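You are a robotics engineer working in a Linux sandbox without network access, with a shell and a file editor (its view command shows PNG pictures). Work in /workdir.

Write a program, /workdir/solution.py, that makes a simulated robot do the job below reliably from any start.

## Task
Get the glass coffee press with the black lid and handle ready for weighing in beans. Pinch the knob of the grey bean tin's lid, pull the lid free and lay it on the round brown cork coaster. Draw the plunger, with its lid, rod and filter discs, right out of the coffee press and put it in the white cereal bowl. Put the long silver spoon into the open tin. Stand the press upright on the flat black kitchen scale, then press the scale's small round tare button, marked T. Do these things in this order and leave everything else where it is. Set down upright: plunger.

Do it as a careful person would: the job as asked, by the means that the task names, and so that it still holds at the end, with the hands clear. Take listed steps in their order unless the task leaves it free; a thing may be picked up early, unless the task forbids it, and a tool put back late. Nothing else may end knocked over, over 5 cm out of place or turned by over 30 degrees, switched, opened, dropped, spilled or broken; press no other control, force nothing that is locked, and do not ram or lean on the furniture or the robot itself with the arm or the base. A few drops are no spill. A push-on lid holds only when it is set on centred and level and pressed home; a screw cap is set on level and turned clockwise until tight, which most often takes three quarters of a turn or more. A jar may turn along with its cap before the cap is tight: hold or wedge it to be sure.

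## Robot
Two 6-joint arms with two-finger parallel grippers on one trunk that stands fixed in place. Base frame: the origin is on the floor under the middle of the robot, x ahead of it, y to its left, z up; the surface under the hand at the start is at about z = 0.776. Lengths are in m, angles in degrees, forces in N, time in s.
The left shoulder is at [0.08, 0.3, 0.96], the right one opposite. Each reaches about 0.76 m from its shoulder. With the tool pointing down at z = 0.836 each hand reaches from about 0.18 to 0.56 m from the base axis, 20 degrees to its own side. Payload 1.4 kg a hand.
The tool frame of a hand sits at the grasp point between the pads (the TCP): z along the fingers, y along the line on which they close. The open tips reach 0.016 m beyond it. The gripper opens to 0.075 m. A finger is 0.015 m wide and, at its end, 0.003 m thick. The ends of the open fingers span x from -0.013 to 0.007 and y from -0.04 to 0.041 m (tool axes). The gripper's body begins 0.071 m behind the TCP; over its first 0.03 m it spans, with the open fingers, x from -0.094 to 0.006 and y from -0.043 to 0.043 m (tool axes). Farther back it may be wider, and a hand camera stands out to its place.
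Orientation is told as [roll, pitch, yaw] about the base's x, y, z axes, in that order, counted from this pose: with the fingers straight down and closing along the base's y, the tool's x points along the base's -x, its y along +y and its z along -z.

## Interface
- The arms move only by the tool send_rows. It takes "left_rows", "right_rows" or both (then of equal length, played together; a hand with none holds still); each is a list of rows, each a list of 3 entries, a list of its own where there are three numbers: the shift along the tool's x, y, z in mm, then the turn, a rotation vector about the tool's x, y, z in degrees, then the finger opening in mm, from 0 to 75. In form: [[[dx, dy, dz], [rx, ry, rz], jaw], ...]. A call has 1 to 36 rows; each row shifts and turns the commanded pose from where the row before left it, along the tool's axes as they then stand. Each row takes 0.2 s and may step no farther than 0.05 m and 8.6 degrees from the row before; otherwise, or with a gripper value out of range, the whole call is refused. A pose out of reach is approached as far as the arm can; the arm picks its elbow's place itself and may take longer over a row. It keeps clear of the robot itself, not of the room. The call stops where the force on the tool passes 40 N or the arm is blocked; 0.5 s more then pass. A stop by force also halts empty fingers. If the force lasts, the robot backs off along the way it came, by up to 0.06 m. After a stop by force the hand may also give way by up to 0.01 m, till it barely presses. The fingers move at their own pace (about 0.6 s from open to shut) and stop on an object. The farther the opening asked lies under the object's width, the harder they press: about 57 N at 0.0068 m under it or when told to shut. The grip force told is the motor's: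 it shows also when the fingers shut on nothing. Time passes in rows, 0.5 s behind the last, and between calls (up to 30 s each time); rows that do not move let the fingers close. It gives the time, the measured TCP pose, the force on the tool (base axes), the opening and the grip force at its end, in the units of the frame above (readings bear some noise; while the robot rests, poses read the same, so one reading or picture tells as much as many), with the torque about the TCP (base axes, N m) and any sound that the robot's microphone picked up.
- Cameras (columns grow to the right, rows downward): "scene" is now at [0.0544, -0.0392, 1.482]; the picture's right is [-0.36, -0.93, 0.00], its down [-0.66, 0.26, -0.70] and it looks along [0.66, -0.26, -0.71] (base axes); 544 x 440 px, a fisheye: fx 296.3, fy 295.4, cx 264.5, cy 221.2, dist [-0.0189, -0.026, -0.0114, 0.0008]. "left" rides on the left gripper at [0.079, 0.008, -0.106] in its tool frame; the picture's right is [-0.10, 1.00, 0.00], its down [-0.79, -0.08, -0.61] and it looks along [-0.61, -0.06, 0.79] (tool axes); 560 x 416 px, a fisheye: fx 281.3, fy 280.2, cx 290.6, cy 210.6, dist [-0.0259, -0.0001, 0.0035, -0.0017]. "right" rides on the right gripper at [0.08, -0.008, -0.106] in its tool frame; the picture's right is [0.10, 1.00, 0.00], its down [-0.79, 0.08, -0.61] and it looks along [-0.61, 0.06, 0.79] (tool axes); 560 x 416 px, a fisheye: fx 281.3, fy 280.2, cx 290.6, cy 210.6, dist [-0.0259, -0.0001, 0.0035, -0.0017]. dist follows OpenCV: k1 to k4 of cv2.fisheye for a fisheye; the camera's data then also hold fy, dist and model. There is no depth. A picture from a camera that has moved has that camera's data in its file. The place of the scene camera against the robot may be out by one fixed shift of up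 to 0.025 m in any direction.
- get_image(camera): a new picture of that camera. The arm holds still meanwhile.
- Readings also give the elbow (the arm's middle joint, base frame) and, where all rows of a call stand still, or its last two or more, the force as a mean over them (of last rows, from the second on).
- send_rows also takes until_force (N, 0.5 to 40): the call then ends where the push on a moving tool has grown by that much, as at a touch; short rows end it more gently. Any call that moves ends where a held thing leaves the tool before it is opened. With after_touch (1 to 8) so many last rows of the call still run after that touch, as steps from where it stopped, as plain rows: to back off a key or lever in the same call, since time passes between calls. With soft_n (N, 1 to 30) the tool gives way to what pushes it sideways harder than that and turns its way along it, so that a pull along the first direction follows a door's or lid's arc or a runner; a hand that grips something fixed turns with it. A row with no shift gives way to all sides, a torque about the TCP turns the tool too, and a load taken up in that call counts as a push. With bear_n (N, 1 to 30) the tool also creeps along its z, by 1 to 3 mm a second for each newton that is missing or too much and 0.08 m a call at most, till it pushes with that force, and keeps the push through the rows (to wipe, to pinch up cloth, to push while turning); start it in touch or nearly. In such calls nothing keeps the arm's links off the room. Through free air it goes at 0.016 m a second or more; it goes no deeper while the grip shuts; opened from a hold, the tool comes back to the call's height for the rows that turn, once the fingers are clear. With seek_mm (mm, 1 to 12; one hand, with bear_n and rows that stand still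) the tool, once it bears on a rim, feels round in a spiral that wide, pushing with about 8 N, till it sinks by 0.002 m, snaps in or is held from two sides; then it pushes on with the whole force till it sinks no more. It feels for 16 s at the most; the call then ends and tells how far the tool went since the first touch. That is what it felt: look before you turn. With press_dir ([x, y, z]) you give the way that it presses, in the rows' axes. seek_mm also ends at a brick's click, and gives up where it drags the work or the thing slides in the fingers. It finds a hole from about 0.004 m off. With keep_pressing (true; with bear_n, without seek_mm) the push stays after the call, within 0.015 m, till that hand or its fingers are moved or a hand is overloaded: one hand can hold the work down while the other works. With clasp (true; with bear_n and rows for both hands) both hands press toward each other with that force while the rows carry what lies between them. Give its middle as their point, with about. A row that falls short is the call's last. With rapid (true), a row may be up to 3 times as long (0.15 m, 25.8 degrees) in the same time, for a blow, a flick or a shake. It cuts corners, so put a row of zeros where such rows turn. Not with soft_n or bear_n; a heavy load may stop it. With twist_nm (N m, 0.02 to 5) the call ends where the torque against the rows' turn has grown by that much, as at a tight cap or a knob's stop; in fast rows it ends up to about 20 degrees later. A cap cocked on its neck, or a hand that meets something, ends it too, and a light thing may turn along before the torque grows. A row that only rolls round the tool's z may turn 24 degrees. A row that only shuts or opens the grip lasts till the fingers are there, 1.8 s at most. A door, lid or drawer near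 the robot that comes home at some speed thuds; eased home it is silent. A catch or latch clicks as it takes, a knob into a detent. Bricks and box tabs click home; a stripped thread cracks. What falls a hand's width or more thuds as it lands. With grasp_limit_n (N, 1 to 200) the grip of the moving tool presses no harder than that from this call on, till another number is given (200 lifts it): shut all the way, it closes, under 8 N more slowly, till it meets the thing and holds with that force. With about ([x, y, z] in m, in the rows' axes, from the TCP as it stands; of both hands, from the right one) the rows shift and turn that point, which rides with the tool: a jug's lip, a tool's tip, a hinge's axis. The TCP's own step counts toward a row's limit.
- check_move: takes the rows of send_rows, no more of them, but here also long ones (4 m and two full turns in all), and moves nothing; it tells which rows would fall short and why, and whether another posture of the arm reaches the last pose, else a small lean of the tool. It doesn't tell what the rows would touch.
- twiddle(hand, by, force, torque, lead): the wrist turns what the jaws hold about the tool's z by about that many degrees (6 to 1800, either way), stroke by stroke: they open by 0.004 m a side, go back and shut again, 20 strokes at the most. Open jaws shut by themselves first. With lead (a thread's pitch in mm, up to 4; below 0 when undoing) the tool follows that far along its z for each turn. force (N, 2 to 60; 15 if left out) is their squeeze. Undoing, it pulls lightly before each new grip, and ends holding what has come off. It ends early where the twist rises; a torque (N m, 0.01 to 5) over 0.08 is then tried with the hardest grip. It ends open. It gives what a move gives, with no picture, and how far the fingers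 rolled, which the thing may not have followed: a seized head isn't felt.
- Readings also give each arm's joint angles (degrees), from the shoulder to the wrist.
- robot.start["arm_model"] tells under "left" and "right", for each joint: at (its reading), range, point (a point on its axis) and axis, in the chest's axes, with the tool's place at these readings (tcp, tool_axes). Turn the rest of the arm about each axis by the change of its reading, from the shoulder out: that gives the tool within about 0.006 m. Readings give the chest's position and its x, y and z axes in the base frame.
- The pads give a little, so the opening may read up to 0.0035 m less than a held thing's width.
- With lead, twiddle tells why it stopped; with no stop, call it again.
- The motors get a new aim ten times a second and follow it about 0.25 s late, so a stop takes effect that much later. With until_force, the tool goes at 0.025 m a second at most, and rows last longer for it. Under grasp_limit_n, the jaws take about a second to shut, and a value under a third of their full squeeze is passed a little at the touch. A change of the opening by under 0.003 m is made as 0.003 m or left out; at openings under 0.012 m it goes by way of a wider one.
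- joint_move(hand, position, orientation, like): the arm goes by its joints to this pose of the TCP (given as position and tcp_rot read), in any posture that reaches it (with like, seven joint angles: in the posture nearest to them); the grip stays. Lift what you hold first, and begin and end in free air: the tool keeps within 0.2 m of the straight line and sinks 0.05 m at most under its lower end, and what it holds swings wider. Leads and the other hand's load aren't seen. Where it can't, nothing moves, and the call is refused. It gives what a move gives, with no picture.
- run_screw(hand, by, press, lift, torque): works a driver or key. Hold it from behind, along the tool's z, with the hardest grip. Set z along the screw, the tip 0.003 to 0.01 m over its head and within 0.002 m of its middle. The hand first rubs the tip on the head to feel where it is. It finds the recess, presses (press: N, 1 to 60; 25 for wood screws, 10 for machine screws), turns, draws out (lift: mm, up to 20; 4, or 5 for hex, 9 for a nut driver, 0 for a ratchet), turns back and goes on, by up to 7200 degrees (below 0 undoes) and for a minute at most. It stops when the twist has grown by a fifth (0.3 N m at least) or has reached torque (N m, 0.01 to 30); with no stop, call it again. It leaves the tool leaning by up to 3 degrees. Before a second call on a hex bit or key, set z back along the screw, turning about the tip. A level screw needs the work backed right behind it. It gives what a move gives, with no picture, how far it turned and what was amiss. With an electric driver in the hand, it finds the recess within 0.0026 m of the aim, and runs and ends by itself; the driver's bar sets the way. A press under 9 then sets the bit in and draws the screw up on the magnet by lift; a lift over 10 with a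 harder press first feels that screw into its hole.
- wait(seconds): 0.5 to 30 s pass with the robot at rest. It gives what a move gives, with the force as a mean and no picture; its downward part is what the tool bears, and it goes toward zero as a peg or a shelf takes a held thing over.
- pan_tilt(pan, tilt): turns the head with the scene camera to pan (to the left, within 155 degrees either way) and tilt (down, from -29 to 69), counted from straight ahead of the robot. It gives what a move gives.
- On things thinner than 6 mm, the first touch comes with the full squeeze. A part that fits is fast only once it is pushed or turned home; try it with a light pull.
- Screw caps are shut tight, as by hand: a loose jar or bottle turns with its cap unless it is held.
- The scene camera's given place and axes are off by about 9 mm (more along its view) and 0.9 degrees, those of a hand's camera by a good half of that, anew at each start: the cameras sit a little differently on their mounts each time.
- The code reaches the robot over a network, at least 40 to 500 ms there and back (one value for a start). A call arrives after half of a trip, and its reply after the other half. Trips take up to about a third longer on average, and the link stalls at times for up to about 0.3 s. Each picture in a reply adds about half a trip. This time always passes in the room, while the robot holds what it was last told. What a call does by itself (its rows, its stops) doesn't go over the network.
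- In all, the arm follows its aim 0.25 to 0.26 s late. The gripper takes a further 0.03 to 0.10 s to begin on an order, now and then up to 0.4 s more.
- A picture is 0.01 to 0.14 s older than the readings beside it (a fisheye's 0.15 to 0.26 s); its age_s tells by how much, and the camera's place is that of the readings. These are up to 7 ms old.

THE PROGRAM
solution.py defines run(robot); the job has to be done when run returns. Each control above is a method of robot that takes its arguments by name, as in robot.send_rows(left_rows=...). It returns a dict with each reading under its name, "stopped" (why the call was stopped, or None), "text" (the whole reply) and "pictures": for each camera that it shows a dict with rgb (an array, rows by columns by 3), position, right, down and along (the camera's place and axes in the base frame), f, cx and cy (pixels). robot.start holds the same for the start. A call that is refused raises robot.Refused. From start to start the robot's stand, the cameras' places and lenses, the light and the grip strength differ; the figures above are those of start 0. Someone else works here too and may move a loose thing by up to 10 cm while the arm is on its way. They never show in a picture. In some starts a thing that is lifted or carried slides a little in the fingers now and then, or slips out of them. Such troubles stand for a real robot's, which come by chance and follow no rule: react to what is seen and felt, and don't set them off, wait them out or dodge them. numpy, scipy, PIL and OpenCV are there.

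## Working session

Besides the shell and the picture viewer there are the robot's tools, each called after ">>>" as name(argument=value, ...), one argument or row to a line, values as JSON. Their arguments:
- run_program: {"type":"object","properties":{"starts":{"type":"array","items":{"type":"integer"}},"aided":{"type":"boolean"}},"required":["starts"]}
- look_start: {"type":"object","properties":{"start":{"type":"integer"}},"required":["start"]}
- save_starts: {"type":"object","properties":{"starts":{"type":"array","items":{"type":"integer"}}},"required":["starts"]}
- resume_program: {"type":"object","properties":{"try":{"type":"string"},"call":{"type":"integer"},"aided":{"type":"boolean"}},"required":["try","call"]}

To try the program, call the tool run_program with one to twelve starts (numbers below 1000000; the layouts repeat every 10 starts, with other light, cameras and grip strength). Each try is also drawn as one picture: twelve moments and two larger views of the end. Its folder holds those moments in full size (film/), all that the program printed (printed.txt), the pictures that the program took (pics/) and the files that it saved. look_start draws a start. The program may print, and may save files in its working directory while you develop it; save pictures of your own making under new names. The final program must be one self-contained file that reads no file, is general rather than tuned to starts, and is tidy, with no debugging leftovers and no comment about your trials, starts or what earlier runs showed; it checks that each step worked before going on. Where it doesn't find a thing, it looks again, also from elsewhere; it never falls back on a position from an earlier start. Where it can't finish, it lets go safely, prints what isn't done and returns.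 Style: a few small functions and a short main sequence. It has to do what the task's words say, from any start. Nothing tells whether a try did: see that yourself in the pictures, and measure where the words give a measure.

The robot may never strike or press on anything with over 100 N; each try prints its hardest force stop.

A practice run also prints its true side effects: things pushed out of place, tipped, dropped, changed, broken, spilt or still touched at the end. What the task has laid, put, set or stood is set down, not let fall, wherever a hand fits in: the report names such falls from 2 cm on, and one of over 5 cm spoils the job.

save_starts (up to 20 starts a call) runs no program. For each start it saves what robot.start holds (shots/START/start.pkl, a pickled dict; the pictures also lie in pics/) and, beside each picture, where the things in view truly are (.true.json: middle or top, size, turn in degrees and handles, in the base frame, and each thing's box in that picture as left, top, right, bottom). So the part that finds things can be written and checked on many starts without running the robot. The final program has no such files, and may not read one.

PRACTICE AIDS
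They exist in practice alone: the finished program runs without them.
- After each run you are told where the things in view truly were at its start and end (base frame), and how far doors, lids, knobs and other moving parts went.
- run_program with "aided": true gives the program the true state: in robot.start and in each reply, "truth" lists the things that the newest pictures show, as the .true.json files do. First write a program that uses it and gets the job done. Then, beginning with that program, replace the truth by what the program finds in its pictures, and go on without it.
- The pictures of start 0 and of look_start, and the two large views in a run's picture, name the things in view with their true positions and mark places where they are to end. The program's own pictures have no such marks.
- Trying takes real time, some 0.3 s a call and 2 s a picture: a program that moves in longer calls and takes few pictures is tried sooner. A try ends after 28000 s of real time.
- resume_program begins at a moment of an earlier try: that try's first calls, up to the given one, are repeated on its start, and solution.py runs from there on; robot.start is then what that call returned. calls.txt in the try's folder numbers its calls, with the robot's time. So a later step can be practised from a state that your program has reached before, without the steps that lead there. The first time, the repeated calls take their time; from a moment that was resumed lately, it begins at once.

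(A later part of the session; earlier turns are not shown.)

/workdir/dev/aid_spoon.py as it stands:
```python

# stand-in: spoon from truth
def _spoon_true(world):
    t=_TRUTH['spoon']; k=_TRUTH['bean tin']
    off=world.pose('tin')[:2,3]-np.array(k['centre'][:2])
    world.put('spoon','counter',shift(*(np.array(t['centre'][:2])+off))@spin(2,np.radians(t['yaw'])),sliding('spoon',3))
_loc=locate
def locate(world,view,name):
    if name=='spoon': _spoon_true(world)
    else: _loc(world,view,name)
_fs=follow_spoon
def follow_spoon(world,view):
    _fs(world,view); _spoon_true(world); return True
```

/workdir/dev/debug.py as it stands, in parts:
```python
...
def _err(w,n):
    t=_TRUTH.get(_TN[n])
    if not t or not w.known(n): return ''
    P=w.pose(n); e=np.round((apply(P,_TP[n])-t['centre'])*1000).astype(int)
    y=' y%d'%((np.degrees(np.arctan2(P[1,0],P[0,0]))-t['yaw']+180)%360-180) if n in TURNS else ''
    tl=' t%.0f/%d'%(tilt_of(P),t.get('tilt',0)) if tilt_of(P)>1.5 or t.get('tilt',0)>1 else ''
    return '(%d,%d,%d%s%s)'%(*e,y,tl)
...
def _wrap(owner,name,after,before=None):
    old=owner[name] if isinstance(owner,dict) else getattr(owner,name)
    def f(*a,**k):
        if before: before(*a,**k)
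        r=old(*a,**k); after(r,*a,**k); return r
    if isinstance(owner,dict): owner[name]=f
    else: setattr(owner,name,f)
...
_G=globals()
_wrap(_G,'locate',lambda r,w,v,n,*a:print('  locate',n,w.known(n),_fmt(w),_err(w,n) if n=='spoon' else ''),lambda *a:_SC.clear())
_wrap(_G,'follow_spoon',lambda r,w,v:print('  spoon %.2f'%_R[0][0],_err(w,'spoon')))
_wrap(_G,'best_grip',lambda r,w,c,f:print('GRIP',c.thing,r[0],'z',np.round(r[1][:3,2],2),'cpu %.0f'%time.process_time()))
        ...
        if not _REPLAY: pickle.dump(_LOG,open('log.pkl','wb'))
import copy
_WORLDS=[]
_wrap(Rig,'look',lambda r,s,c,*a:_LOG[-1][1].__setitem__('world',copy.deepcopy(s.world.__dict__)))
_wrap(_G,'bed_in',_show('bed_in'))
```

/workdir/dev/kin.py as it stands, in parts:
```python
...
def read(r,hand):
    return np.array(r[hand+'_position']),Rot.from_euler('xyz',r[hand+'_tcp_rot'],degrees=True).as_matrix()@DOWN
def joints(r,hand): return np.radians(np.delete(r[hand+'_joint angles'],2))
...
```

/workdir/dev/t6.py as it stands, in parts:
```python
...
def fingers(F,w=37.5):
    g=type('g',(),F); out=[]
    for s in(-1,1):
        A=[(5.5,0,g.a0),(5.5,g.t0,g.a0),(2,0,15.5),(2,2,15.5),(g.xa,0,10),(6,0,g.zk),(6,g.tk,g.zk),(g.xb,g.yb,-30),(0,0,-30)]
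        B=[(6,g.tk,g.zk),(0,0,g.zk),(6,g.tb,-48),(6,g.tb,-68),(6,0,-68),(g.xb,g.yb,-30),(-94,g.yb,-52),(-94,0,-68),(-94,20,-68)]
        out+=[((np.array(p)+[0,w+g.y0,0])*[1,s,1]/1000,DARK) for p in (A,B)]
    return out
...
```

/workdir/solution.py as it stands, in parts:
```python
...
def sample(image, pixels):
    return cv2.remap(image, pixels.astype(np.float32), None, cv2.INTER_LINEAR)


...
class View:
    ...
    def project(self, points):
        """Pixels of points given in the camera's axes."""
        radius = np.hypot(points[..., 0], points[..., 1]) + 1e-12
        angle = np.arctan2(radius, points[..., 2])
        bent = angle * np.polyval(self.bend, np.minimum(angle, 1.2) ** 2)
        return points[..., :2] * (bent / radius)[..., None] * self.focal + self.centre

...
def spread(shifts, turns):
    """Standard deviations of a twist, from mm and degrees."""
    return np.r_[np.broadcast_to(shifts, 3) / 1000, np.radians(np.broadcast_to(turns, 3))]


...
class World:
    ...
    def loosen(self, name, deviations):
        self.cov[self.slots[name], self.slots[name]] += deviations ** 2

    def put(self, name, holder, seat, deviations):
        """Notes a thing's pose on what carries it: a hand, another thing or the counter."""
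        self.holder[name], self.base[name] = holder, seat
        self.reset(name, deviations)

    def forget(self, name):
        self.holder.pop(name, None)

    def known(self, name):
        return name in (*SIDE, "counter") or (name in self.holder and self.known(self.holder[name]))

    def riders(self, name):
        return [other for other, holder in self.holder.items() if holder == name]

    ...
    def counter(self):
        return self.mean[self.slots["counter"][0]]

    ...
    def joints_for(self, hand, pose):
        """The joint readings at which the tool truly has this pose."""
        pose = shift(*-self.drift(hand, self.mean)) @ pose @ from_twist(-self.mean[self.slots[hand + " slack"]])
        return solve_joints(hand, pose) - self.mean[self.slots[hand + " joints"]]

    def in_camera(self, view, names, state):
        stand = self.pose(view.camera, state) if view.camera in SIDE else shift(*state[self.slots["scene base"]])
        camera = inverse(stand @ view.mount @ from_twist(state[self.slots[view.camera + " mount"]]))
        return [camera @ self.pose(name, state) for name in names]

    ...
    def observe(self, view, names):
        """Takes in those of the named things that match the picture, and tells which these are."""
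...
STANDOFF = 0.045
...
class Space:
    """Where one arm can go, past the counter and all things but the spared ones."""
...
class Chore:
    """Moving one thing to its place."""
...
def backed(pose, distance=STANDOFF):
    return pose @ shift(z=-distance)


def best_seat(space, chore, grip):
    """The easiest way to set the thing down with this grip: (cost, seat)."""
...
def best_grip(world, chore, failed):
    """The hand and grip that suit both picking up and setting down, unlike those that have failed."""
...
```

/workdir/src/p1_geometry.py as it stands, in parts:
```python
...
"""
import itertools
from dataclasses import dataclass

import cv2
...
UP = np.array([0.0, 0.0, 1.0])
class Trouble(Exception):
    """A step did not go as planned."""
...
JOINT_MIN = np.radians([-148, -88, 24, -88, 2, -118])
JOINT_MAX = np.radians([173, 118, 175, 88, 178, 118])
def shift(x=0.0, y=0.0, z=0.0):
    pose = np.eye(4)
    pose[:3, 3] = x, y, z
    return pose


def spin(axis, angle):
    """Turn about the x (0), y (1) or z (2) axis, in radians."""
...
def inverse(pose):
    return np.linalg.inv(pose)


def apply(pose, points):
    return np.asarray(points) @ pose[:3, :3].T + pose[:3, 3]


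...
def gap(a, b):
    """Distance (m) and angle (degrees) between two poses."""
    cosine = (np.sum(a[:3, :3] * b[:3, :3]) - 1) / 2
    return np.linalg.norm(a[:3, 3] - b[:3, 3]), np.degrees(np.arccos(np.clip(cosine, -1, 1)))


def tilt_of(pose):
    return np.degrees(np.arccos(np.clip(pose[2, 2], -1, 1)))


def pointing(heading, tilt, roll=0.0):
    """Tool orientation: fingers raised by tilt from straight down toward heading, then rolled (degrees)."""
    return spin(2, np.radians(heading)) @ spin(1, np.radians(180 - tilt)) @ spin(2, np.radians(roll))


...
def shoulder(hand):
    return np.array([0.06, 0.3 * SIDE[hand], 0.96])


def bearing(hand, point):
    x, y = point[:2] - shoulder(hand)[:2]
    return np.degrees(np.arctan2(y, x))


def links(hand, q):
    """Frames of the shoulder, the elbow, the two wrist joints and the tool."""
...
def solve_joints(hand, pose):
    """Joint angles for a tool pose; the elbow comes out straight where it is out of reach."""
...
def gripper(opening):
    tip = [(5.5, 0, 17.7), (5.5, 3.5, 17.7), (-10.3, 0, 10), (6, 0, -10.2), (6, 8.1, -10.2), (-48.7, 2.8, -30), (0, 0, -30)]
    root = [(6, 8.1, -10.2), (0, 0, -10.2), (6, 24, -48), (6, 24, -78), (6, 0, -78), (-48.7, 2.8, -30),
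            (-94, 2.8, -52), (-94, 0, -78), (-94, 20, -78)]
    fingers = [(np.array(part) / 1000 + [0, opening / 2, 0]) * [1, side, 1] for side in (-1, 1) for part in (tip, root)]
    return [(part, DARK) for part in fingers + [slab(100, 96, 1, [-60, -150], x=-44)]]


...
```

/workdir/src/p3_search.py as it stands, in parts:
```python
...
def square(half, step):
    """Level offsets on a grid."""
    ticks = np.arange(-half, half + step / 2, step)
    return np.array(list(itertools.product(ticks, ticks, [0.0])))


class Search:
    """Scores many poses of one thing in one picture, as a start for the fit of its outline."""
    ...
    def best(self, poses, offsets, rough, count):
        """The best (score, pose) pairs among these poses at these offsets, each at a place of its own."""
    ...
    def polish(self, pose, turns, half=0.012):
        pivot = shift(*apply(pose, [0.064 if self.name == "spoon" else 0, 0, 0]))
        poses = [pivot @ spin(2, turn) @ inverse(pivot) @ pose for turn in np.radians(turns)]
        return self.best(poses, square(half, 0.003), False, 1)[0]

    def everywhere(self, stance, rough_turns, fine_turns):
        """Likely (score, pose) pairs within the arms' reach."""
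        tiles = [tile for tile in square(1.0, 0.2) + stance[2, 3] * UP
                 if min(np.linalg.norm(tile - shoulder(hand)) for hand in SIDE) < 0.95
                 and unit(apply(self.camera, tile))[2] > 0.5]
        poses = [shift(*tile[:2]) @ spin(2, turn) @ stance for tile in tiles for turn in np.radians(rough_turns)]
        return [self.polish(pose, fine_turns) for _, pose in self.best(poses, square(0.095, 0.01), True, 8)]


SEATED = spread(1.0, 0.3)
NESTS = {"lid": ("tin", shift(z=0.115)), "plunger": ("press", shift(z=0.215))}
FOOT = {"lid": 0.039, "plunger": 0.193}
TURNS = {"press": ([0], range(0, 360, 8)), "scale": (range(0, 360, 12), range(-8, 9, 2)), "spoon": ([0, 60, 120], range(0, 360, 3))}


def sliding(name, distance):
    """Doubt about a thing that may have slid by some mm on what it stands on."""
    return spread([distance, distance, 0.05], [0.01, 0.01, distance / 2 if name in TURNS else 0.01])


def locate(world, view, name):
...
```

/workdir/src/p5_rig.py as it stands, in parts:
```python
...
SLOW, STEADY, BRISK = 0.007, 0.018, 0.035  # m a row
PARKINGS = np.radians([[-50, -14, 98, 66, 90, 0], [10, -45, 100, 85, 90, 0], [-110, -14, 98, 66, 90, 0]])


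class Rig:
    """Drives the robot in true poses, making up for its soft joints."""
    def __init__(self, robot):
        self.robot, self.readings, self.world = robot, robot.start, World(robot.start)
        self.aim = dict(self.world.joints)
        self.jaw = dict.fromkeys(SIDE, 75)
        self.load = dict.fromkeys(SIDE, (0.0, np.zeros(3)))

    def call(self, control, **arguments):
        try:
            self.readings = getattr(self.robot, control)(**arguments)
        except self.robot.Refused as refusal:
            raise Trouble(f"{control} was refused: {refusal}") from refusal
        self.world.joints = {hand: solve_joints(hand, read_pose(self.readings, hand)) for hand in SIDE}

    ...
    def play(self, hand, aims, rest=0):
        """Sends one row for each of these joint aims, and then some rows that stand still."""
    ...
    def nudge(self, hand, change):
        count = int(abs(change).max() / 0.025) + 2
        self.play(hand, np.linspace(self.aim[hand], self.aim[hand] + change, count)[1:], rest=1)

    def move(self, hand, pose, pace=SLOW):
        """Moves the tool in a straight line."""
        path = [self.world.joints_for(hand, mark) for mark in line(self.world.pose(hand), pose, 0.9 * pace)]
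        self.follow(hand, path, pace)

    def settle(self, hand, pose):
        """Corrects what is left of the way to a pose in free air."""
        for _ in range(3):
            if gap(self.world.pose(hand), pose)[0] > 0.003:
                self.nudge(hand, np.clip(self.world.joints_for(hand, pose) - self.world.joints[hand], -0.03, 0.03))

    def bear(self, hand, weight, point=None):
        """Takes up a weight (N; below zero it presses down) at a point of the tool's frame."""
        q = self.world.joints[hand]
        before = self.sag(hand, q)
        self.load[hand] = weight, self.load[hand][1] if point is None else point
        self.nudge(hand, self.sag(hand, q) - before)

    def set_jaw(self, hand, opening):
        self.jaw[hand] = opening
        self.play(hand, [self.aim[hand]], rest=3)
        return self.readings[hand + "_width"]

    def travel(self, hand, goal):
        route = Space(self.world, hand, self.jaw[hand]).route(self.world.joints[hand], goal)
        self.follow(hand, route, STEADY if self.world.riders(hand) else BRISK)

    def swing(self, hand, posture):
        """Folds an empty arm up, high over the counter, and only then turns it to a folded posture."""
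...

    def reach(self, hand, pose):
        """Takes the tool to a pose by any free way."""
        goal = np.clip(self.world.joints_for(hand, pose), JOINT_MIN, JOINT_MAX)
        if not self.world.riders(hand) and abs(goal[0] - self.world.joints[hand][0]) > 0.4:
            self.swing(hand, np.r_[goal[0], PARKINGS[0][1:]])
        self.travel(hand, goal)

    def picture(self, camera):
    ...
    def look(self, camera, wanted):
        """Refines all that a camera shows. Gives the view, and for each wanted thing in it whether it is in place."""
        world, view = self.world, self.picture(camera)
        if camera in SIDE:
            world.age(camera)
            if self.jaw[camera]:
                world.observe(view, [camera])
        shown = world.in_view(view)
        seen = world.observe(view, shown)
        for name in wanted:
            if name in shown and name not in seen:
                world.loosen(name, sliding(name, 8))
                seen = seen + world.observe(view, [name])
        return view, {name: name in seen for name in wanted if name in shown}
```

```bash
cd /workdir && python - <<'E'
s=open('src/p1_geometry.py').read()
s=s.replace("import itertools\nfrom dataclasses import dataclass\n","import copy\nimport itertools\nfrom dataclasses import dataclass, replace\n")
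s+='''FOOT = {"lid": 0.039, "plunger": 0.193}
BUTTON = np.array([0.055, -0.086, 0.020])
FINGERTIP = np.array([0.003, 0.0, 0.0165])


def spoon_handle(along):
    """Points on the middle line of the spoon's handle, which rises toward the bowl."""
    return np.c_[along, 0 * along, np.interp(along, [-0.075, 0.018], [0.0015, 0.0165])]
'''
open('src/p1_geometry.py','w').write(s)

s=open('src/p3_search.py').read()
i=s.index('SEATED = ')
s=s[:i]+'''SEATED, DROPPED = spread(1.0, 0.3), spread(5.0, 4.0)
NESTS = {"lid": ("tin", shift(z=0.115)), "plunger": ("press", shift(z=0.215))}
PLACES = {"lid": ("coaster", shift(z=0.006 + FOOT["lid"])), "plunger": ("bowl", shift(z=0.0145 + FOOT["plunger"])),
          "press": ("scale", shift(0, 0.018, 0.018))}
TURNS = {"press": ([0], range(0, 360, 8)), "scale": (range(0, 360, 12), range(-8, 9, 2)),
         "spoon": ([0, 60, 120], range(0, 360, 3))}


def sliding(name, distance):
    """Doubt about a thing that may have slid by some mm on what it stands on."""
    return spread([distance, distance, 0.05], [0.01, 0.01, distance / 2 if name in TURNS else 0.01])


def guesses(world, view, name):
    """Where a lost thing may be: (score, pose, what carries it, doubt), on other things first."""
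    search, (rough_turns, fine_turns) = Search(world, view, name), TURNS.get(name, ([0], [0]))
    for holder, seat in (perches[name] for perches in (PLACES, NESTS) if name in perches):
        if world.known(holder):
            yield *search.polish(world.pose(holder) @ seat, fine_turns, 0.03), holder, DROPPED
    others = [world.pose(other) for other in world.things]
    found = search.everywhere(shift(z=world.counter + FOOT.get(name, 0)), rough_turns, fine_turns)
    near = [(score, pose) for score, pose in found if min((gap(pose, other)[0] for other in others), default=0) < 0.45]
    for score, pose in near[:2]:
        yield score, pose, "counter", sliding(name, 15)


def locate(world, view, name):
    """Looks for a thing everywhere in the picture, and tells whether it is found."""
    for score, pose, holder, doubt in guesses(world, view, name):
        trial = copy.deepcopy(world)
        trial.put(name, holder, inverse(world.pose(holder)) @ pose, doubt)
        if score > 0.3 and name in trial.observe(view, [name, *(set(world.riders(name)) - {"spoon"})]):
            vars(world).update(vars(trial))
            return True
    return False


def locate_spoon(world, view, nearby):
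    """Looks for the lying spoon, either near its last place or everywhere, and tells whether it is found."""
    search = Search(world, view, "spoon")
    if nearby:
        score, pose = search.polish(world.pose("spoon"), np.arange(-12, 12.1, 1.5), 0.021)
    else:
        score, pose = search.everywhere(shift(z=world.counter), *TURNS["spoon"])[0]
    if score > 0.12:
        world.put("spoon", "counter", shift(z=-world.counter) @ pose, sliding("spoon", 3))
    return score > 0.12


def spoon_in_tin(world, view):
    """Whether the spoon shows as a streak across the tin's dark mouth."""
    mouth = square(0.032, 0.002)
    mouth = mouth[np.linalg.norm(mouth, axis=1) < 0.032] + 0.09 * UP
    light = sample(view.maps[..., 0], view.project(apply(world.in_camera(view, ["tin"], world.mean)[0], mouth))[None])
    return np.percentile(light, 97) - np.median(light) > 0.3
'''
s=s.replace('''        return [self.polish(pose, fine_turns) for _, pose in self.best(poses, square(0.095, 0.01), True, 8)]
''','''        found = [self.polish(pose, fine_turns) for _, pose in self.best(poses, square(0.095, 0.01), True, 8)]
        return sorted(found, key=lambda pair: -pair[0])
''').replace('''"""Likely (score, pose) pairs within the arms' reach."""''','''"""Likely (score, pose) pairs within the arms' reach, the best first."""''')
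open('src/p3_search.py','w').write(s)

s=open('src/p5_rig.py').read()
s=s.replace('''PARKINGS = np.radians([[-50, -14, 98, 66, 90, 0], [10, -45, 100, 85, 90, 0], [-110, -14, 98, 66, 90, 0]])
''','''PARKINGS = np.radians([[-50, -14, 98, 66, 90, 0], [10, -45, 100, 85, 90, 0], [-110, -14, 98, 66, 90, 0]])
PEERING = np.radians([45, 35, 80, 55, 100])  # all joints but the first, with the hand's camera looking straight down
''')
s=s.replace('''        self.load = dict.fromkeys(SIDE, (0.0, np.zeros(3)))
''','''        self.load = dict.fromkeys(SIDE, (0.0, np.zeros(3)))
        self.parkings, self.refuge = list(PARKINGS), dict(self.aim)
''')
s=s.replace('''    def reach(self, hand, pose):
        """Takes the tool to a pose by any free way."""
        goal = np.clip(self.world.joints_for(hand, pose), JOINT_MIN, JOINT_MAX)
        if not self.world.riders(hand) and abs(goal[0] - self.world.joints[hand][0]) > 0.4:
            self.swing(hand, np.r_[goal[0], PARKINGS[0][1:]])
        self.travel(hand, goal)
''','''    def assume(self, hand, posture):
        """Takes an arm to a posture by any free way."""
        if not self.world.riders(hand) and abs(posture[0] - self.world.joints[hand][0]) > 0.4:
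            self.swing(hand, np.r_[posture[0], PARKINGS[0][1:]])
        self.travel(hand, posture)

    def reach(self, hand, pose):
        self.assume(hand, np.clip(self.world.joints_for(hand, pose), JOINT_MIN, JOINT_MAX))

    def park(self):
        """Clears the scene camera's view; a hand that holds something goes back over where it took it."""
        for hand in SIDE:
            if self.world.riders(hand):
                self.travel(hand, self.refuge[hand])
            else:
                self.swing(hand, self.parkings[0])
''')
s=s.replace('''                world.loosen(name, sliding(name, 8))
''','''                world.loosen(name, sliding(name, 8) if world.holder[name] == "counter" else DROPPED)
''')
open('src/p5_rig.py','w').write(s)
E
cat > src/p6_job.py <<'E'


# ---------------------------------------------------------------- the chores

HEADINGS = range(0, 360, 15)


def all_round(seat, step=10):
    return [spin(2, np.radians(turn)) @ seat for turn in range(0, 360, step)]


def spoon_grip(along, pitch, lean):
    """Across the raised part of the handle, with the fingertips just off the counter."""
    grip = shift(*spoon_handle(along)[0]) @ spin(0, np.radians(lean)) @ pointing(180, pitch) @ shift(0.001)
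    lowest = min(apply(grip, points)[:, 2].min() for points, _ in gripper(0.009)[:4])
    return backed(grip, (lowest - 0.001) / grip[2, 2])


SPOON_IN_TIN = shift(0.026, 0, 0.012) @ spin(1, np.radians(59)) @ shift(-0.094, 0, -0.008)

LID = Chore("lid", "coaster",
            grips=[(abs(tilt - 25) / 60, pointing(heading, tilt) @ shift(0.0015, 0, -0.007))
                   for heading in HEADINGS for tilt in range(5, 70, 10)],
            seats=[(0, seat) for seat in all_round(PLACES["lid"][1])],
            opening=50, widths=(0.015, 0.026), rise=0.045, hover=0.03, weight=0.7, leeway=0.02)
PLUNGER = Chore("plunger", "bowl",
                grips=[(abs(tilt - 55) / 60, pointing(heading, tilt) @ shift(0.004))
                       for heading in HEADINGS for tilt in range(35, 100, 10)],
                seats=[(0, seat) for seat in all_round(PLACES["plunger"][1])],
                opening=60, widths=(0.023, 0.035), rise=0.178, hover=0.075, weight=1.3, leeway=0.035)
SPOON = Chore("spoon", "tin",
              grips=[(cost + (pitch / 40) ** 2 + (lean / 30) ** 2, spoon_grip(along, pitch, lean))
                     for cost, along in ((0, -0.02), (0.4, -0.04))
                     for pitch in range(-20, 41, 10) for lean in range(-55, 56, 5)],
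              seats=[(abs(roll) / 100, seat) for roll in (-30, 0, 30)
                     for seat in all_round(SPOON_IN_TIN @ spin(0, np.radians(roll)), 15)],
              opening=32, widths=(0.0004, 0.016), rise=0.035, hover=0.11, weight=0.3, leeway=0.03)
PRESS = Chore("press", "scale",
              grips=[(cost, shift(0.097, 0, height) @ pointing(heading, tilt) @ shift(z=0.002))
                     for heading in (-90, 90) for cost, tilt, height in ((0, 72, 0.083), (0.3, 80, 0.098))],
              seats=[(short * 60 + (abs(turn + 60) < 45), shift(y=-short) @ PLACES["press"][1] @ spin(2, np.radians(turn)))
                     for short in (0, 0.01, 0.02) for turn in range(-180, 180, 10)],
              opening=44, widths=(0.009, 0.022), rise=0.045, hover=0.025, weight=4.1, leeway=0.02)


# ---------------------------------------------------------------- finding and checking

SOLIDS = ("press", "scale", "tin", "coaster", "bowl", "lid", "plunger")


def survey(rig, wanted):
    """Makes sure where these things are, with the head and the arms elsewhere if need be. Gives the last view."""
    world, in_place = rig.world, {}
    for glance in np.repeat([0, 30, -30, 70, -70], len(PARKINGS)):
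        rig.park()
        x, y, _ = sum((world.pose(name)[:3, 3] for name in world.things), np.array([0.01, 0, 0]))
        rig.call("pan_tilt", pan=float(np.clip(np.degrees(np.arctan2(y, x)) + glance, -150, 150)), tilt=52)
        loose = [name for name in SOLIDS if world.holder.get(name) not in SIDE]
        view, verdicts = rig.look("scene", loose)
        in_place.update(verdicts)
        for name in loose:
            if not in_place.get(name, name in world.holder) and locate(world, view, name):
                in_place.update(dict.fromkeys([name, *world.riders(name)], True))
        lost = [name for name in SOLIDS if not world.known(name) or (name in wanted and not in_place.get(name, True))]
        if not lost:
            return view
        rig.parkings.append(rig.parkings.pop(0))
    raise Trouble("can't find the " + " or the ".join(lost))


def find_spoon(rig):
    """The spoon hardly shows from afar, so the hands' cameras look down for it, beginning over the tin."""
    tin = rig.world.pose("tin")[:3, 3]
    for hand in sorted(SIDE, key=lambda hand: np.linalg.norm(tin - shoulder(hand))):
        rig.jaw[hand] = 75
        for turn in (-10, 12, -32):
            rig.assume(hand, np.r_[np.radians(np.clip(turn - SIDE[hand] * bearing(hand, tin), -140, 45)), PEERING])
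            if locate_spoon(rig.world, rig.look(hand, [])[0], nearby=False):
                return rig.park()
        rig.park()
    raise Trouble("can't find the spoon")


def confirm(rig, cameras, name):
    """Looks at a thing again, and breaks the step off if it isn't where it was."""
    verdicts = []
    for camera in cameras:
        view, in_place = rig.look(camera, [name])
        verdicts += [locate_spoon(rig.world, view, nearby=True)] if name == "spoon" else in_place.values()
    if verdicts and not any(verdicts):
        raise Trouble(f"the {name} isn't where it was")


def is_done(world, view, chore):
    if chore is SPOON:
        return spoon_in_tin(world, view)
    seat = world.seat(chore.thing)
    return (world.holder[chore.thing] == chore.place and tilt_of(seat) < 10
            and min(gap(seat, goal)[0] for _, goal in chore.seats) < chore.leeway)


# ---------------------------------------------------------------- handling

GIVE = 0.004  # how much closer than planned the hand may come to things once it has had a good look


def close_in(rig, hand, name, grip):
    """Nears a tool pose on a thing, looking at the thing on the way."""
    world = rig.world
    stand = world.holder[name] if name in NESTS and world.holder[name] == NESTS[name][0] else name
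    space = Space(world, hand, rig.jaw[hand])
    far = [distance for distance in (0.13, 0.1, 0.075) if space.cost([backed(world.pose(name) @ grip, distance)]) < 3]
    for distance in (*far[:1], STANDOFF):
        rig.reach(hand, backed(world.pose(name) @ grip, distance))
        world.loosen(stand, sliding(stand, 2))
        confirm(rig, [hand], stand)
    if Space(world, hand, 0, [name, world.holder[name]]).cost([world.pose(name) @ grip], GIVE) == np.inf:
        raise Trouble(f"this grip doesn't reach the {name}")


def let_go(rig, hand, opening):
    """Takes the strain off the arm, opens the fingers little by little and backs away."""
    rig.load[hand] = 0.0, np.zeros(3)
    rig.nudge(hand, rig.world.joints[hand] - rig.aim[hand])
    width = max(1000 * rig.readings[hand + "_width"], 12)
    for stage in (width + 0.5, width + 4, max(opening, width + 4)):
        rig.set_jaw(hand, min(stage, 75))
    rig.move(hand, backed(rig.world.pose(hand)))


def bed_in(rig, hand):
    """Presses the held thing down while circling, so that it slides to the lowest place of a hollow."""
    rig.bear(hand, -2.5)
    aim, turns = links(hand, rig.aim[hand])[-1], np.linspace(0, 8 * np.pi, 33)[1:]
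    offsets = 0.009 * np.sin(turns / 8) * [np.cos(turns), np.sin(turns)]
    rig.play(hand, [solve_joints(hand, shift(x, y) @ aim) for x, y in offsets.T], rest=1)


def check_hold(rig, chore):
    """Breaks the step off if the thing has slipped out of the fingers."""
    hand = rig.world.holder.get(chore.thing)
    if hand in SIDE and rig.set_jaw(hand, 0) < 0.7 * chore.widths[0]:
        rig.world.forget(chore.thing)
        let_go(rig, hand, chore.opening)
        raise Trouble(f"the {chore.thing} slipped")


def pick_up(rig, chore, missed):
    world, name = rig.world, chore.thing
    hand, grip = best_grip(world, chore, missed)
    rig.jaw[hand] = chore.opening
    close_in(rig, hand, name, grip)
    tool = world.pose(name) @ grip
    rig.move(hand, tool)
    if chore is not SPOON:
        rig.settle(hand, tool)
    if not chore.widths[0] < rig.set_jaw(hand, 0) < chore.widths[1]:
        missed.append((hand, grip))
        let_go(rig, hand, chore.opening)
        raise Trouble(f"the fingers missed the {name}")
    raised = shift(z=chore.rise) @ world.pose(hand)
    world.put(name, hand, inverse(world.pose(hand)) @ world.pose(name), spread(2, 1.5))
    rig.refuge[hand] = world.joints_for(hand, raised)
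    rig.bear(hand, chore.weight, world.seat(name)[:3, 3])
    rig.move(hand, raised)
    check_hold(rig, chore)
    rig.look(hand, [name])


def set_down(rig, chore):
    world, name = rig.world, chore.thing
    hand = world.holder[name]
    cost, seat = best_seat(Space(world, hand, 0, [name]), chore, inverse(world.seat(name)), GIVE)
    if cost == np.inf:
        raise Trouble(f"the {chore.place} is out of reach")

    def above(height):
        return shift(z=height) @ world.pose(chore.place) @ seat @ inverse(world.seat(name))

    rig.reach(hand, above(chore.hover))
    world.loosen(name, spread(2, 1.5))
    confirm(rig, [hand, "scene"], chore.place)
    rig.move(hand, above(0.012))
    rig.settle(hand, above(0.012))
    rig.move(hand, above(-0.003))
    if chore.place == "bowl":
        bed_in(rig, hand)
    rig.bear(hand, 0.0)
    world.put(name, chore.place, seat, spread([4, 4, 1], [1, 1, 3]))
    let_go(rig, hand, chore.opening)
    rig.look(hand, [name])


# ---------------------------------------------------------------- the job

def transfer(rig, chore, missed):
    """One go at moving a thing to its place; true once it is seen there."""
    check_hold(rig, chore)
    view = survey(rig, [chore.thing, chore.place])
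    if rig.world.holder.get(chore.thing) not in SIDE:
        if is_done(rig.world, view, chore):
            return True
        if chore is SPOON:
            find_spoon(rig)
        pick_up(rig, chore, missed)
    set_down(rig, chore)
    return False


def tare(rig, chore, missed):
    """One go at the tare button, with a growing push; true once it has clicked."""
    world = rig.world
    survey(rig, ["scale"])
    spaces = {hand: Space(world, hand, 0, ["scale"]) for hand in SIDE}
    touches = [(abs(tilt - 30) / 60, shift(*BUTTON) @ pointing(heading, tilt) @ shift(*-FINGERTIP))
               for heading in HEADINGS for tilt in range(15, 56, 5)]
    scale = world.pose("scale")
    cost, hand, touch = min(((cost + spaces[hand].cost([scale @ touch, backed(scale @ touch)]), hand, touch)
                             for hand in SIDE for cost, touch in touches), key=by_cost)
    if cost == np.inf:
        raise Trouble("the tare button is out of reach")
    rig.jaw[hand] = 0
    close_in(rig, hand, "scale", touch)
    tool = world.pose("scale") @ touch
    rig.move(hand, shift(z=0.01) @ tool)
    rig.settle(hand, shift(z=0.01) @ tool)
    rig.move(hand, shift(z=-0.003) @ tool)
    for force in (3, 7, 14, 25):
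        if "click" not in rig.readings.get("heard", ""):
            rig.bear(hand, -force, FINGERTIP)
    clicked = "click" in rig.readings.get("heard", "")
    rig.bear(hand, 0.0)
    rig.move(hand, shift(z=0.01) @ backed(tool))
    rig.look(hand, ["scale"])
    return clicked


def run(robot):
    rig = Rig(robot)
    for name, (holder, seat) in NESTS.items():
        rig.world.put(name, holder, seat, SEATED)
    for hand in SIDE:
        rig.move(hand, shift(z=0.15) @ rig.world.pose(hand) @ spin(1, -0.2), BRISK)
    for step, chore in ((transfer, LID), (transfer, PLUNGER), (transfer, SPOON), (transfer, PRESS), (tare, None)):
        missed = []
        for _ in range(6):
            try:
                if step(rig, chore, missed):
                    break
            except Trouble as trouble:
                print("TROUBLE", trouble)
        else:
            return
    survey(rig, [])
E
python - <<'E'
s=open('/workdir/dev/debug.py').read()
s=s.replace("""_wrap(_G,'follow_spoon',lambda r,w,v:print('  spoon %.2f'%_R[0][0],_err(w,'spoon')))""","""_wrap(_G,'locate_spoon',lambda r,w,v,nearby:print('  spoon',r,'%.2f'%_R[0][0] if nearby else 'all',_err(w,'spoon')))
_wrap(_G,'is_done',lambda r,w,v,c:print('DONE' if r else '  not yet',c.thing))""")
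s=s.replace("print('  locate',n,w.known(n),","print('  locate',n,r,w.holder.get(n),")
open('/workdir/dev/debug.py','w').write(s)
s=open('/workdir/dev/aid_spoon.py').read()
s=s[:s.index('_loc=')]+'''_ls=locate_spoon
def locate_spoon(world,view,nearby):
    old=world.pose('spoon') if nearby else None
    _ls(world,view,nearby=nearby); _spoon_true(world); return not nearby or gap(old,world.pose('spoon'))[0]<.02
'''
open('/workdir/dev/aid_spoon.py','w').write(s)
E
cat > dev/sum.sh <<'E'
#!/bin/bash
for d in runs/$1_start*; do echo "== $d: $(grep -E 'TROUBLE|!!|GRIP|DONE|MISSING|Trace|Error|END|^Not' $d/out.txt | sed -E "s/ z \[.*//; s/^ +!! ([0-9]+) \{'heard': '([a-z, ]+)'\}/\2@\1/; s/^ +look ([0-9]+) ([a-z]+).*MISSING/miss\1\2/; s/GRIP [a-z]+ (.)[a-z]+/\1/; s/DONE ([a-z]+)/[\1]/" | cut -c1-190 | tr '\n' ' ')"; done
E
chmod +x dev/sum.sh; cat src/p*.py dev/debug.py dev/aid_spoon.py > solution.py; python -c "import solution"
```

```text
(no output)
```

>>> run_program(
  starts=[0,2,4,6,8,9],
  aided=true,
)

```text
start 0: the program ran to its end; ended at 282 s after 152 calls; force stops 0; side effects: none; picture: runs/016_start0/film.png
truly, at the start (base frame, m): bean tin middle [0.44, 0.135, 0.821], turned -94.0 degrees; plunger middle [0.424, -0.085, 0.899], turned -94.0 degrees; cereal bowl middle [0.441, -0.267, 0.81], turned -94.0 degrees; spoon middle [0.529, 0.259, 0.784], turned -94.0 degrees; coffee press middle [0.422, -0.112, 0.862], turned -94.0 degrees; kitchen scale pan top [0.667, -0.032, 0.794], turned -94.0 degrees; kitchen scale tare button middle [0.559, -0.079, 0.795], slid to -0.0 (shut 0.0, open 0.002); coaster middle [0.363, 0.26, 0.779], turned -94.0 degrees; lid middle [0.44, 0.135, 0.874], turned -94.0 degrees; mug middle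 [0.424, -0.516, 0.823], turned -154.0 degrees; top cutlery unit drawer middle [0.5, -0.415, 0.656], slid to 0.0 (shut 0.0, open 0.437); kettle middle [0.635, -0.443, 0.889], turned -114.0 degrees; kettle base middle [0.648, -0.415, 0.787], turned -114.0 degrees; kettle lid middle [0.647, -0.418, 0.99], turned to -0.0 degrees (shut 0.0, open 82.0); kitchen scale middle [0.649, -0.031, 0.785], turned -94.0 degrees; second cutlery unit drawer middle [0.5, -0.415, 0.527], slid to 0.0 (shut 0.0, open 0.437)
truly, at the end (base frame, m): bean tin middle [0.44, 0.136, 0.821], turned -94.0 degrees; plunger middle [0.443, -0.267, 0.892], turned -120.0 degrees; cereal bowl middle [0.441, -0.267, 0.81], turned -94.0 degrees; spoon middle [0.471, 0.127, 0.854], turned 162.0 degrees; coffee press middle [0.674, -0.057, 0.88], turned -83.0 degrees; kitchen scale tare button middle [0.559, -0.079, 0.795], slid to -0.0 (shut 0.0, open 0.002); mug middle [0.424, -0.516, 0.823], turned -154.0 degrees; mug middle [0.351, -0.699, 0.823], turned -94.0 degrees; microwave door middle [0.437, -0.796, 0.917], turned to 0.0 degrees (shut 0.0, open 100.0); lid middle [0.367, 0.26, 0.803], turned -74.0 degrees; coaster middle [0.365, 0.261, 0.779], turned -94.0 degrees; kettle switch middle [0.537, -0.426, 0.814], turned to 0.0 degrees (shut 0.0, open 14.0); kettle lid middle [0.647, -0.418, 0.99], turned to -0.0 degrees (shut 0.0, open 82.0)
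truly, parts that move: kitchen scale tare button slides from 0 (shut) to 2 (open) mm: -0 at the start, -0 to 0.7 on the way, -0 at the end; top cutlery unit drawer slides from 0 (shut) to 437 (open) mm: 0 at the start, 0 to 0 on the way, 0 at the end; kettle lid turns from 0 (shut) to 82 (open) degrees: -0 at the start, -0 to -0 on the way, -0 at the end; second cutlery unit drawer slides from 0 (shut) to 437 (open) mm: 0 at the start, 0 to 0 on the way, 0 at the end; microwave door turns from 0 (shut) to 100 (open) degrees: 0 at the start, 0 to 0 on the way, 0 at the end; kettle switch turns from 0 (shut) to 14 (open) degrees: 0 at the start, 0 to 0 on the way, 0 at the end

start 2: the program ran to its end; ended at 270 s after 151 calls; force stops 0; side effects: none; picture: runs/016_start2/film.png
truly, at the start (base frame, m): bean tin middle [0.474, 0.108, 0.815], turned -94.0 degrees; plunger middle [0.457, -0.111, 0.894], turned -94.0 degrees; cereal bowl middle [0.474, -0.293, 0.804], turned -94.0 degrees; spoon middle [0.564, 0.232, 0.779], turned -94.0 degrees; coffee press middle [0.455, -0.138, 0.857], turned -94.0 degrees; kitchen scale pan top [0.7, -0.059, 0.788], turned -94.0 degrees; kitchen scale tare button middle [0.592, -0.106, 0.789], slid to -0.0 (shut 0.0, open 0.002); coaster middle [0.399, 0.234, 0.773], turned -94.0 degrees; lid middle [0.474, 0.108, 0.868], turned -94.0 degrees; mug middle [0.455, -0.542, 0.818], turned -154.0 degrees; top cutlery unit drawer middle [0.532, -0.441, 0.651], slid to 0.0 (shut 0.0, open 0.437); kettle middle [0.666, -0.471, 0.884], turned -114.0 degrees; kettle lid middle [0.678, -0.445, 0.985], turned to -0.0 degrees (shut 0.0, open 82.0); kettle base middle [0.679, -0.442, 0.782], turned -114.0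 degrees; kitchen scale middle [0.682, -0.058, 0.779], turned -94.0 degrees; clear plastic bag middle [0.614, 0.629, 0.771], its own corners [[0.478, 0.782, 0.772], [0.493, 0.458, 0.772], [0.75, 0.47, 0.773], [0.735, 0.794, 0.772]], 100% lying open
truly, at the end (base frame, m): bean tin middle [0.475, 0.108, 0.815], turned -94.0 degrees; plunger middle [0.477, -0.292, 0.887], turned -118.0 degrees; cereal bowl middle [0.474, -0.293, 0.804], turned -94.0 degrees; spoon middle [0.502, 0.1, 0.846], turned 163.0 degrees; coffee press middle [0.707, -0.087, 0.875], turned -85.0 degrees; kitchen scale tare button middle [0.592, -0.106, 0.789], slid to -0.0 (shut 0.0, open 0.002); mug middle [0.455, -0.542, 0.818], turned -154.0 degrees; mug middle [0.381, -0.725, 0.818], turned -94.0 degrees; microwave door middle [0.467, -0.823, 0.911], turned to 0.0 degrees (shut 0.0, open 100.0); kettle switch middle [0.568, -0.453, 0.808], turned to 0.0 degrees (shut 0.0, open 14.0); lid middle [0.402, 0.236, 0.798], turned -74.0 degrees
truly, parts that move: kitchen scale tare button slides from 0 (shut) to 2 (open) mm: -0 at the start, -0 to 1.1 on the way, -0 at the end; top cutlery unit drawer slides from 0 (shut) to 437 (open) mm: 0 at the start, 0 to 0 on the way, 0 at the end; kettle lid turns from 0 (shut) to 82 (open) degrees: -0 at the start, -0 to -0 on the way, -0 at the end; second cutlery unit drawer slides from 0 (shut) to 437 (open) mm: 0 at the start, 0 to 0 on the way, 0 at the end; microwave door turns from 0 (shut) to 100 (open) degrees: 0 at the start, 0 to 0 on the way, 0 at the end; kettle switch turns from 0 (shut) to 14 (open) degrees: 0 at the start, 0 to 0 on the way, 0 at the end

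start 4: the program ran to its end; ended at 300 s after 178 calls; force stops 0; side effects: none; picture: runs/016_start4/film.png
truly, at the start (base frame, m): bean tin middle [0.493, 0.105, 0.819], turned -90.0 degrees; plunger middle [0.494, -0.115, 0.897], turned -90.0 degrees; cereal bowl middle [0.525, -0.295, 0.808], turned -90.0 degrees; spoon middle [0.573, 0.236, 0.783], turned -90.0 degrees; coffee press middle [0.494, -0.142, 0.86], turned -90.0 degrees; kitchen scale pan top [0.732, -0.044, 0.792], turned -90.0 degrees; kitchen scale tare button middle [0.628, -0.099, 0.793], slid to -0.0 (shut 0.0, open 0.002); coaster middle [0.408, 0.225, 0.777], turned -90.0 degrees; lid middle [0.493, 0.105, 0.872], turned -90.0 degrees; mug middle [0.526, -0.545, 0.821], turned -150.0 degrees; top cutlery unit drawer middle [0.594, -0.438, 0.655], slid to 0.0 (shut 0.0, open 0.437); kettle middle [0.731, -0.457, 0.888], turned -110.0 degrees; kettle base middle [0.741, -0.427, 0.785], turned -110.0 degrees; kettle lid middle [0.741, -0.43, 0.989], turned to -0.0 degrees (shut 0.0, open 82.0); clear plastic bag middle [0.591, 0.635, 0.775], its own corners [[0.443, 0.778, 0.776], [0.484, 0.455, 0.775], [0.74, 0.488, 0.777], [0.699, 0.81, 0.776]], 100% lying open; kitchen scale middle [0.714, -0.044, 0.783], turned -90.0 degrees
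truly, at the end (base frame, m): bean tin middle [0.493, 0.103, 0.819], turned -90.0 degrees; plunger middle [0.525, -0.294, 0.89], turned -100.0 degrees; cereal bowl middle [0.525, -0.295, 0.808], turned -90.0 degrees; spoon middle [0.52, 0.097, 0.85], turned 164.0 degrees; coffee press middle [0.739, -0.07, 0.878], turned -78.0 degrees; kitchen scale tare button middle [0.628, -0.099, 0.793], slid to -0.0 (shut 0.0, open 0.002); mug middle [0.526, -0.545, 0.821], turned -150.0 degrees; mug middle [0.466, -0.733, 0.821], turned -90.0 degrees; lid middle [0.409, 0.225, 0.802], turned -70.0 degrees
truly, parts that move: kitchen scale tare button slides from 0 (shut) to 2 (open) mm: -0 at the start, -0 to 1.5 on the way, -0 at the end; top cutlery unit drawer slides from 0 (shut) to 437 (open) mm: 0 at the start, 0 to 0 on the way, 0 at the end; kettle lid turns from 0 (shut) to 82 (open) degrees: -0 at the start, -0 to -0 on the way, -0 at the end; second cutlery unit drawer slides from 0 (shut) to 437 (open) mm: 0 at the start, 0 to 0 on the way, 0 at the end; kettle switch turns from 0 (shut) to 14 (open) degrees: 0 at the start, 0 to 0 on the way, 0 at the end

start 6: the program ran to its end; ended at 283 s after 151 calls; force stops 0; side effects: none; picture: runs/016_start6/film.png
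truly, at the start (base frame, m): bean tin middle [0.435, 0.138, 0.814], turned -91.0 degrees; plunger middle [0.43, -0.082, 0.893], turned -91.0 degrees; cereal bowl middle [0.456, -0.262, 0.803], turned -91.0 degrees; spoon middle [0.518, 0.267, 0.778], turned -91.0 degrees; coffee press middle [0.429, -0.108, 0.856], turned -91.0 degrees; kitchen scale pan top [0.669, -0.017, 0.787], turned -91.0 degrees; kitchen scale tare button middle [0.564, -0.07, 0.789], slid to -0.0 (shut 0.0, open 0.002); coaster middle [0.352, 0.26, 0.772], turned -91.0 degrees; lid middle [0.435, 0.138, 0.867], turned -91.0 degrees; mug middle [0.45, -0.512, 0.817], turned -151.0 degrees; top cutlery unit drawer middle [0.522, -0.407, 0.65], slid to 0.0 (shut 0.0, open 0.437); kettle middle [0.658, -0.429, 0.883], turned -111.0 degrees; kettle lid middle [0.668, -0.403, 0.984], turned to -0.0 degrees (shut 0.0, open 82.0); kettle base middle [0.669, -0.4, 0.781], turned -111.0 degrees; mug middle [0.386, -0.699, 0.817], turned -91.0 degrees; kitchen scale middle [0.651, -0.016, 0.778], turned -91.0 degrees
truly, at the end (base frame, m): bean tin middle [0.434, 0.138, 0.814], turned -91.0 degrees; plunger middle [0.458, -0.262, 0.886], turned -111.0 degrees; cereal bowl middle [0.456, -0.262, 0.803], turned -91.0 degrees; spoon middle [0.463, 0.135, 0.846], turned 164.0 degrees; coffee press middle [0.679, -0.044, 0.874], turned -82.0 degrees; kitchen scale tare button middle [0.564, -0.07, 0.789], slid to -0.0 (shut 0.0, open 0.002); mug middle [0.45, -0.512, 0.817], turned -151.0 degrees; mug middle [0.386, -0.699, 0.817], turned -91.0 degrees; lid middle [0.354, 0.26, 0.797], turned -72.0 degrees; microwave door middle [0.477, -0.792, 0.911], turned to 0.0 degrees (shut 0.0, open 100.0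); coaster middle [0.353, 0.259, 0.772], turned -91.0 degrees; kettle switch middle [0.559, -0.417, 0.807], turned to 0.0 degrees (shut 0.0, open 14.0)
truly, parts that move: kitchen scale tare button slides from 0 (shut) to 2 (open) mm: -0 at the start, -0 to 1.3 on the way, -0 at the end; top cutlery unit drawer slides from 0 (shut) to 437 (open) mm: 0 at the start, 0 to 0 on the way, 0 at the end; kettle lid turns from 0 (shut) to 82 (open) degrees: -0 at the start, -0 to -0 on the way, -0 at the end; microwave door turns from 0 (shut) to 100 (open) degrees: 0 at the start, 0 to 0 on the way, 0 at the end; kettle switch turns from 0 (shut) to 14 (open) degrees: 0 at the start, 0 to 0 on the way, 0 at the end; second cutlery unit drawer slides from 0 (shut) to 437 (open) mm: 0 at the start, 0 to 0 on the way, 0 at the end

start 8: the program ran to its end; ended at 279 s after 155 calls; force stops 0; side effects: none; picture: runs/016_start8/film.png
truly, at the start (base frame, m): bean tin middle [0.48, 0.066, 0.813], turned -95.0 degrees; plunger middle [0.462, -0.154, 0.891], turned -95.0 degrees; cereal bowl middle [0.478, -0.335, 0.802], turned -95.0 degrees; spoon middle [0.57, 0.189, 0.777], turned -95.0 degrees; coffee press middle [0.46, -0.18, 0.855], turned -95.0 degrees; kitchen scale pan top [0.705, -0.103, 0.786], turned -95.0 degrees; coaster middle [0.405, 0.192, 0.771], turned -95.0 degrees; lid middle [0.48, 0.066, 0.866], turned -95.0 degrees; kettle switch middle [0.572, -0.496, 0.806], turned to 0.0 degrees (shut 0.0, open 14.0); mug middle [0.458, -0.585, 0.816], turned -155.0 degrees; top cutlery unit drawer middle [0.535, -0.484, 0.649], slid to 0.0 (shut 0.0, open 0.437); kettle middle [0.669, -0.514, 0.882], turned -115.0 degrees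; kettle lid middle [0.681, -0.489, 0.983], turned to -0.0 degrees (shut 0.0, open 82.0); kettle base middle [0.682, -0.486, 0.78], turned -115.0 degrees; kitchen scale middle [0.687, -0.102, 0.777], turned -95.0 degrees; clear plastic bag middle [0.622, 0.585, 0.769], its own corners [[0.487, 0.74, 0.77], [0.5, 0.415, 0.769], [0.758, 0.426, 0.771], [0.744, 0.751, 0.77]], 100% lying open
truly, at the end (base frame, m): bean tin middle [0.481, 0.068, 0.813], turned -95.0 degrees; plunger middle [0.481, -0.336, 0.884], turned -120.0 degrees; cereal bowl middle [0.478, -0.335, 0.802], turned -95.0 degrees; spoon middle [0.509, 0.051, 0.847], turned 151.0 degrees; coffee press middle [0.712, -0.129, 0.873], turned -85.0 degrees; mug middle [0.458, -0.585, 0.816], turned -155.0 degrees; mug middle [0.383, -0.767, 0.816], turned -95.0 degrees; kettle switch middle [0.572, -0.496, 0.806], turned to 0.0 degrees (shut 0.0, open 14.0)
truly, parts that move: kettle switch turns from 0 (shut) to 14 (open) degrees: 0 at the start, 0 to 0 on the way, 0 at the end; top cutlery unit drawer slides from 0 (shut) to 437 (open) mm: 0 at the start, 0 to 0 on the way, 0 at the end; kettle lid turns from 0 (shut) to 82 (open) degrees: -0 at the start, -0 to -0 on the way, -0 at the end; second cutlery unit drawer slides from 0 (shut) to 437 (open) mm: 0 at the start, 0 to 0 on the way, 0 at the end; kitchen scale tare button slides from 0 (shut) to 2 (open) mm: -0 at the start, -0 to 1.9 on the way, -0 at the end

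start 9: the program ran to its end; ended at 134 s after 82 calls; force stops 0; side effects: none; picture: runs/016_start9/film.png
truly, at the start (base frame, m): bean tin middle [0.569, -0.204, 0.827], turned -97.0 degrees; plunger middle [0.543, -0.422, 0.905], turned -97.0 degrees; cereal bowl middle [0.551, -0.605, 0.816], turned -97.0 degrees; spoon middle [0.664, -0.084, 0.791], turned -97.0 degrees; coffee press middle [0.54, -0.449, 0.868], turned -97.0 degrees; kitchen scale pan top [0.788, -0.381, 0.8], turned -97.0 degrees; lid middle [0.569, -0.204, 0.88], turned -97.0 degrees; coaster middle [0.499, -0.075, 0.785], turned -97.0 degrees; clear plastic bag middle [0.731, 0.31, 0.782], its own corners [[0.602, 0.469, 0.784], [0.603, 0.145, 0.783], [0.861, 0.145, 0.784], [0.86, 0.47, 0.784]], 100% lying open; kitchen scale middle [0.77, -0.379, 0.791], turned -97.0 degrees; saucer middle [0.695, 0.582, 0.792], turned -17.0 degrees
truly, at the end (base frame, m): bean tin middle [0.569, -0.207, 0.827], turned -97.0 degrees; plunger middle [0.553, -0.606, 0.898], turned -110.0 degrees; cereal bowl middle [0.551, -0.605, 0.816], turned -97.0 degrees; spoon middle [0.664, -0.084, 0.791], turned -97.0 degrees; coffee press middle [0.54, -0.449, 0.868], turned -97.0 degrees; kitchen scale pan top [0.788, -0.381, 0.8], turned -97.0 degrees
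truly, parts that move: kitchen scale tare button slides from 0 (shut) to 2 (open) mm: -0 at the start, -0 to -0 on the way, -0 at the end; kettle switch turns from 0 (shut) to 14 (open) degrees: 0 at the start, 0 to 0 on the way, 0 at the end; kettle lid turns from 0 (shut) to 82 (open) degrees: -0 at the start, -0 to -0 on the way, -0 at the end; top cutlery unit drawer slides from 0 (shut) to 437 (open) mm: 0 at the start, 0 to 0 on the way, 0 at the end
```

```bash
cd /workdir && dev/sum.sh 016
```

```text
== runs/016_start0: l pop@18 [lid] r [plunger] l [spoon] r [press] click@145 END cpu 23 
== runs/016_start2: l pop@16 [lid] r [plunger] l [spoon] r [press] click@144 END cpu 22 
== runs/016_start4: l pop@18 [lid] r [plunger] l     !! 86 {'stopped': 'stopped in row 8 (left hand): the held thing left the tool; the commanded pose is now the measured one'} TROUBLE stopped in row 8 (left hand): the held thing left the tool; the commanded pose is now the measured one TROUBLE the spoon slipped l [spoon] r [press] click@171 END cpu 23 
== runs/016_start6: l pop@18 [lid] r [plunger] l [spoon] r [press] click@144 END cpu 23 
== runs/016_start8: l pop@17 [lid] r [plunger] l [spoon] r [press] click@148 END cpu 24 
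== runs/016_start9: r pop@18 [lid] r [plunger] [spoon] TROUBLE no arm reaches both the press and the scale TROUBLE no arm reaches both the press and the scale TROUBLE no arm reaches both the press and the scale TROUBLE no arm reaches both the press and the scale TROUBLE no arm reaches both the press and the scale TROUBLE no arm reaches both the press and the scale END cpu 15 
```

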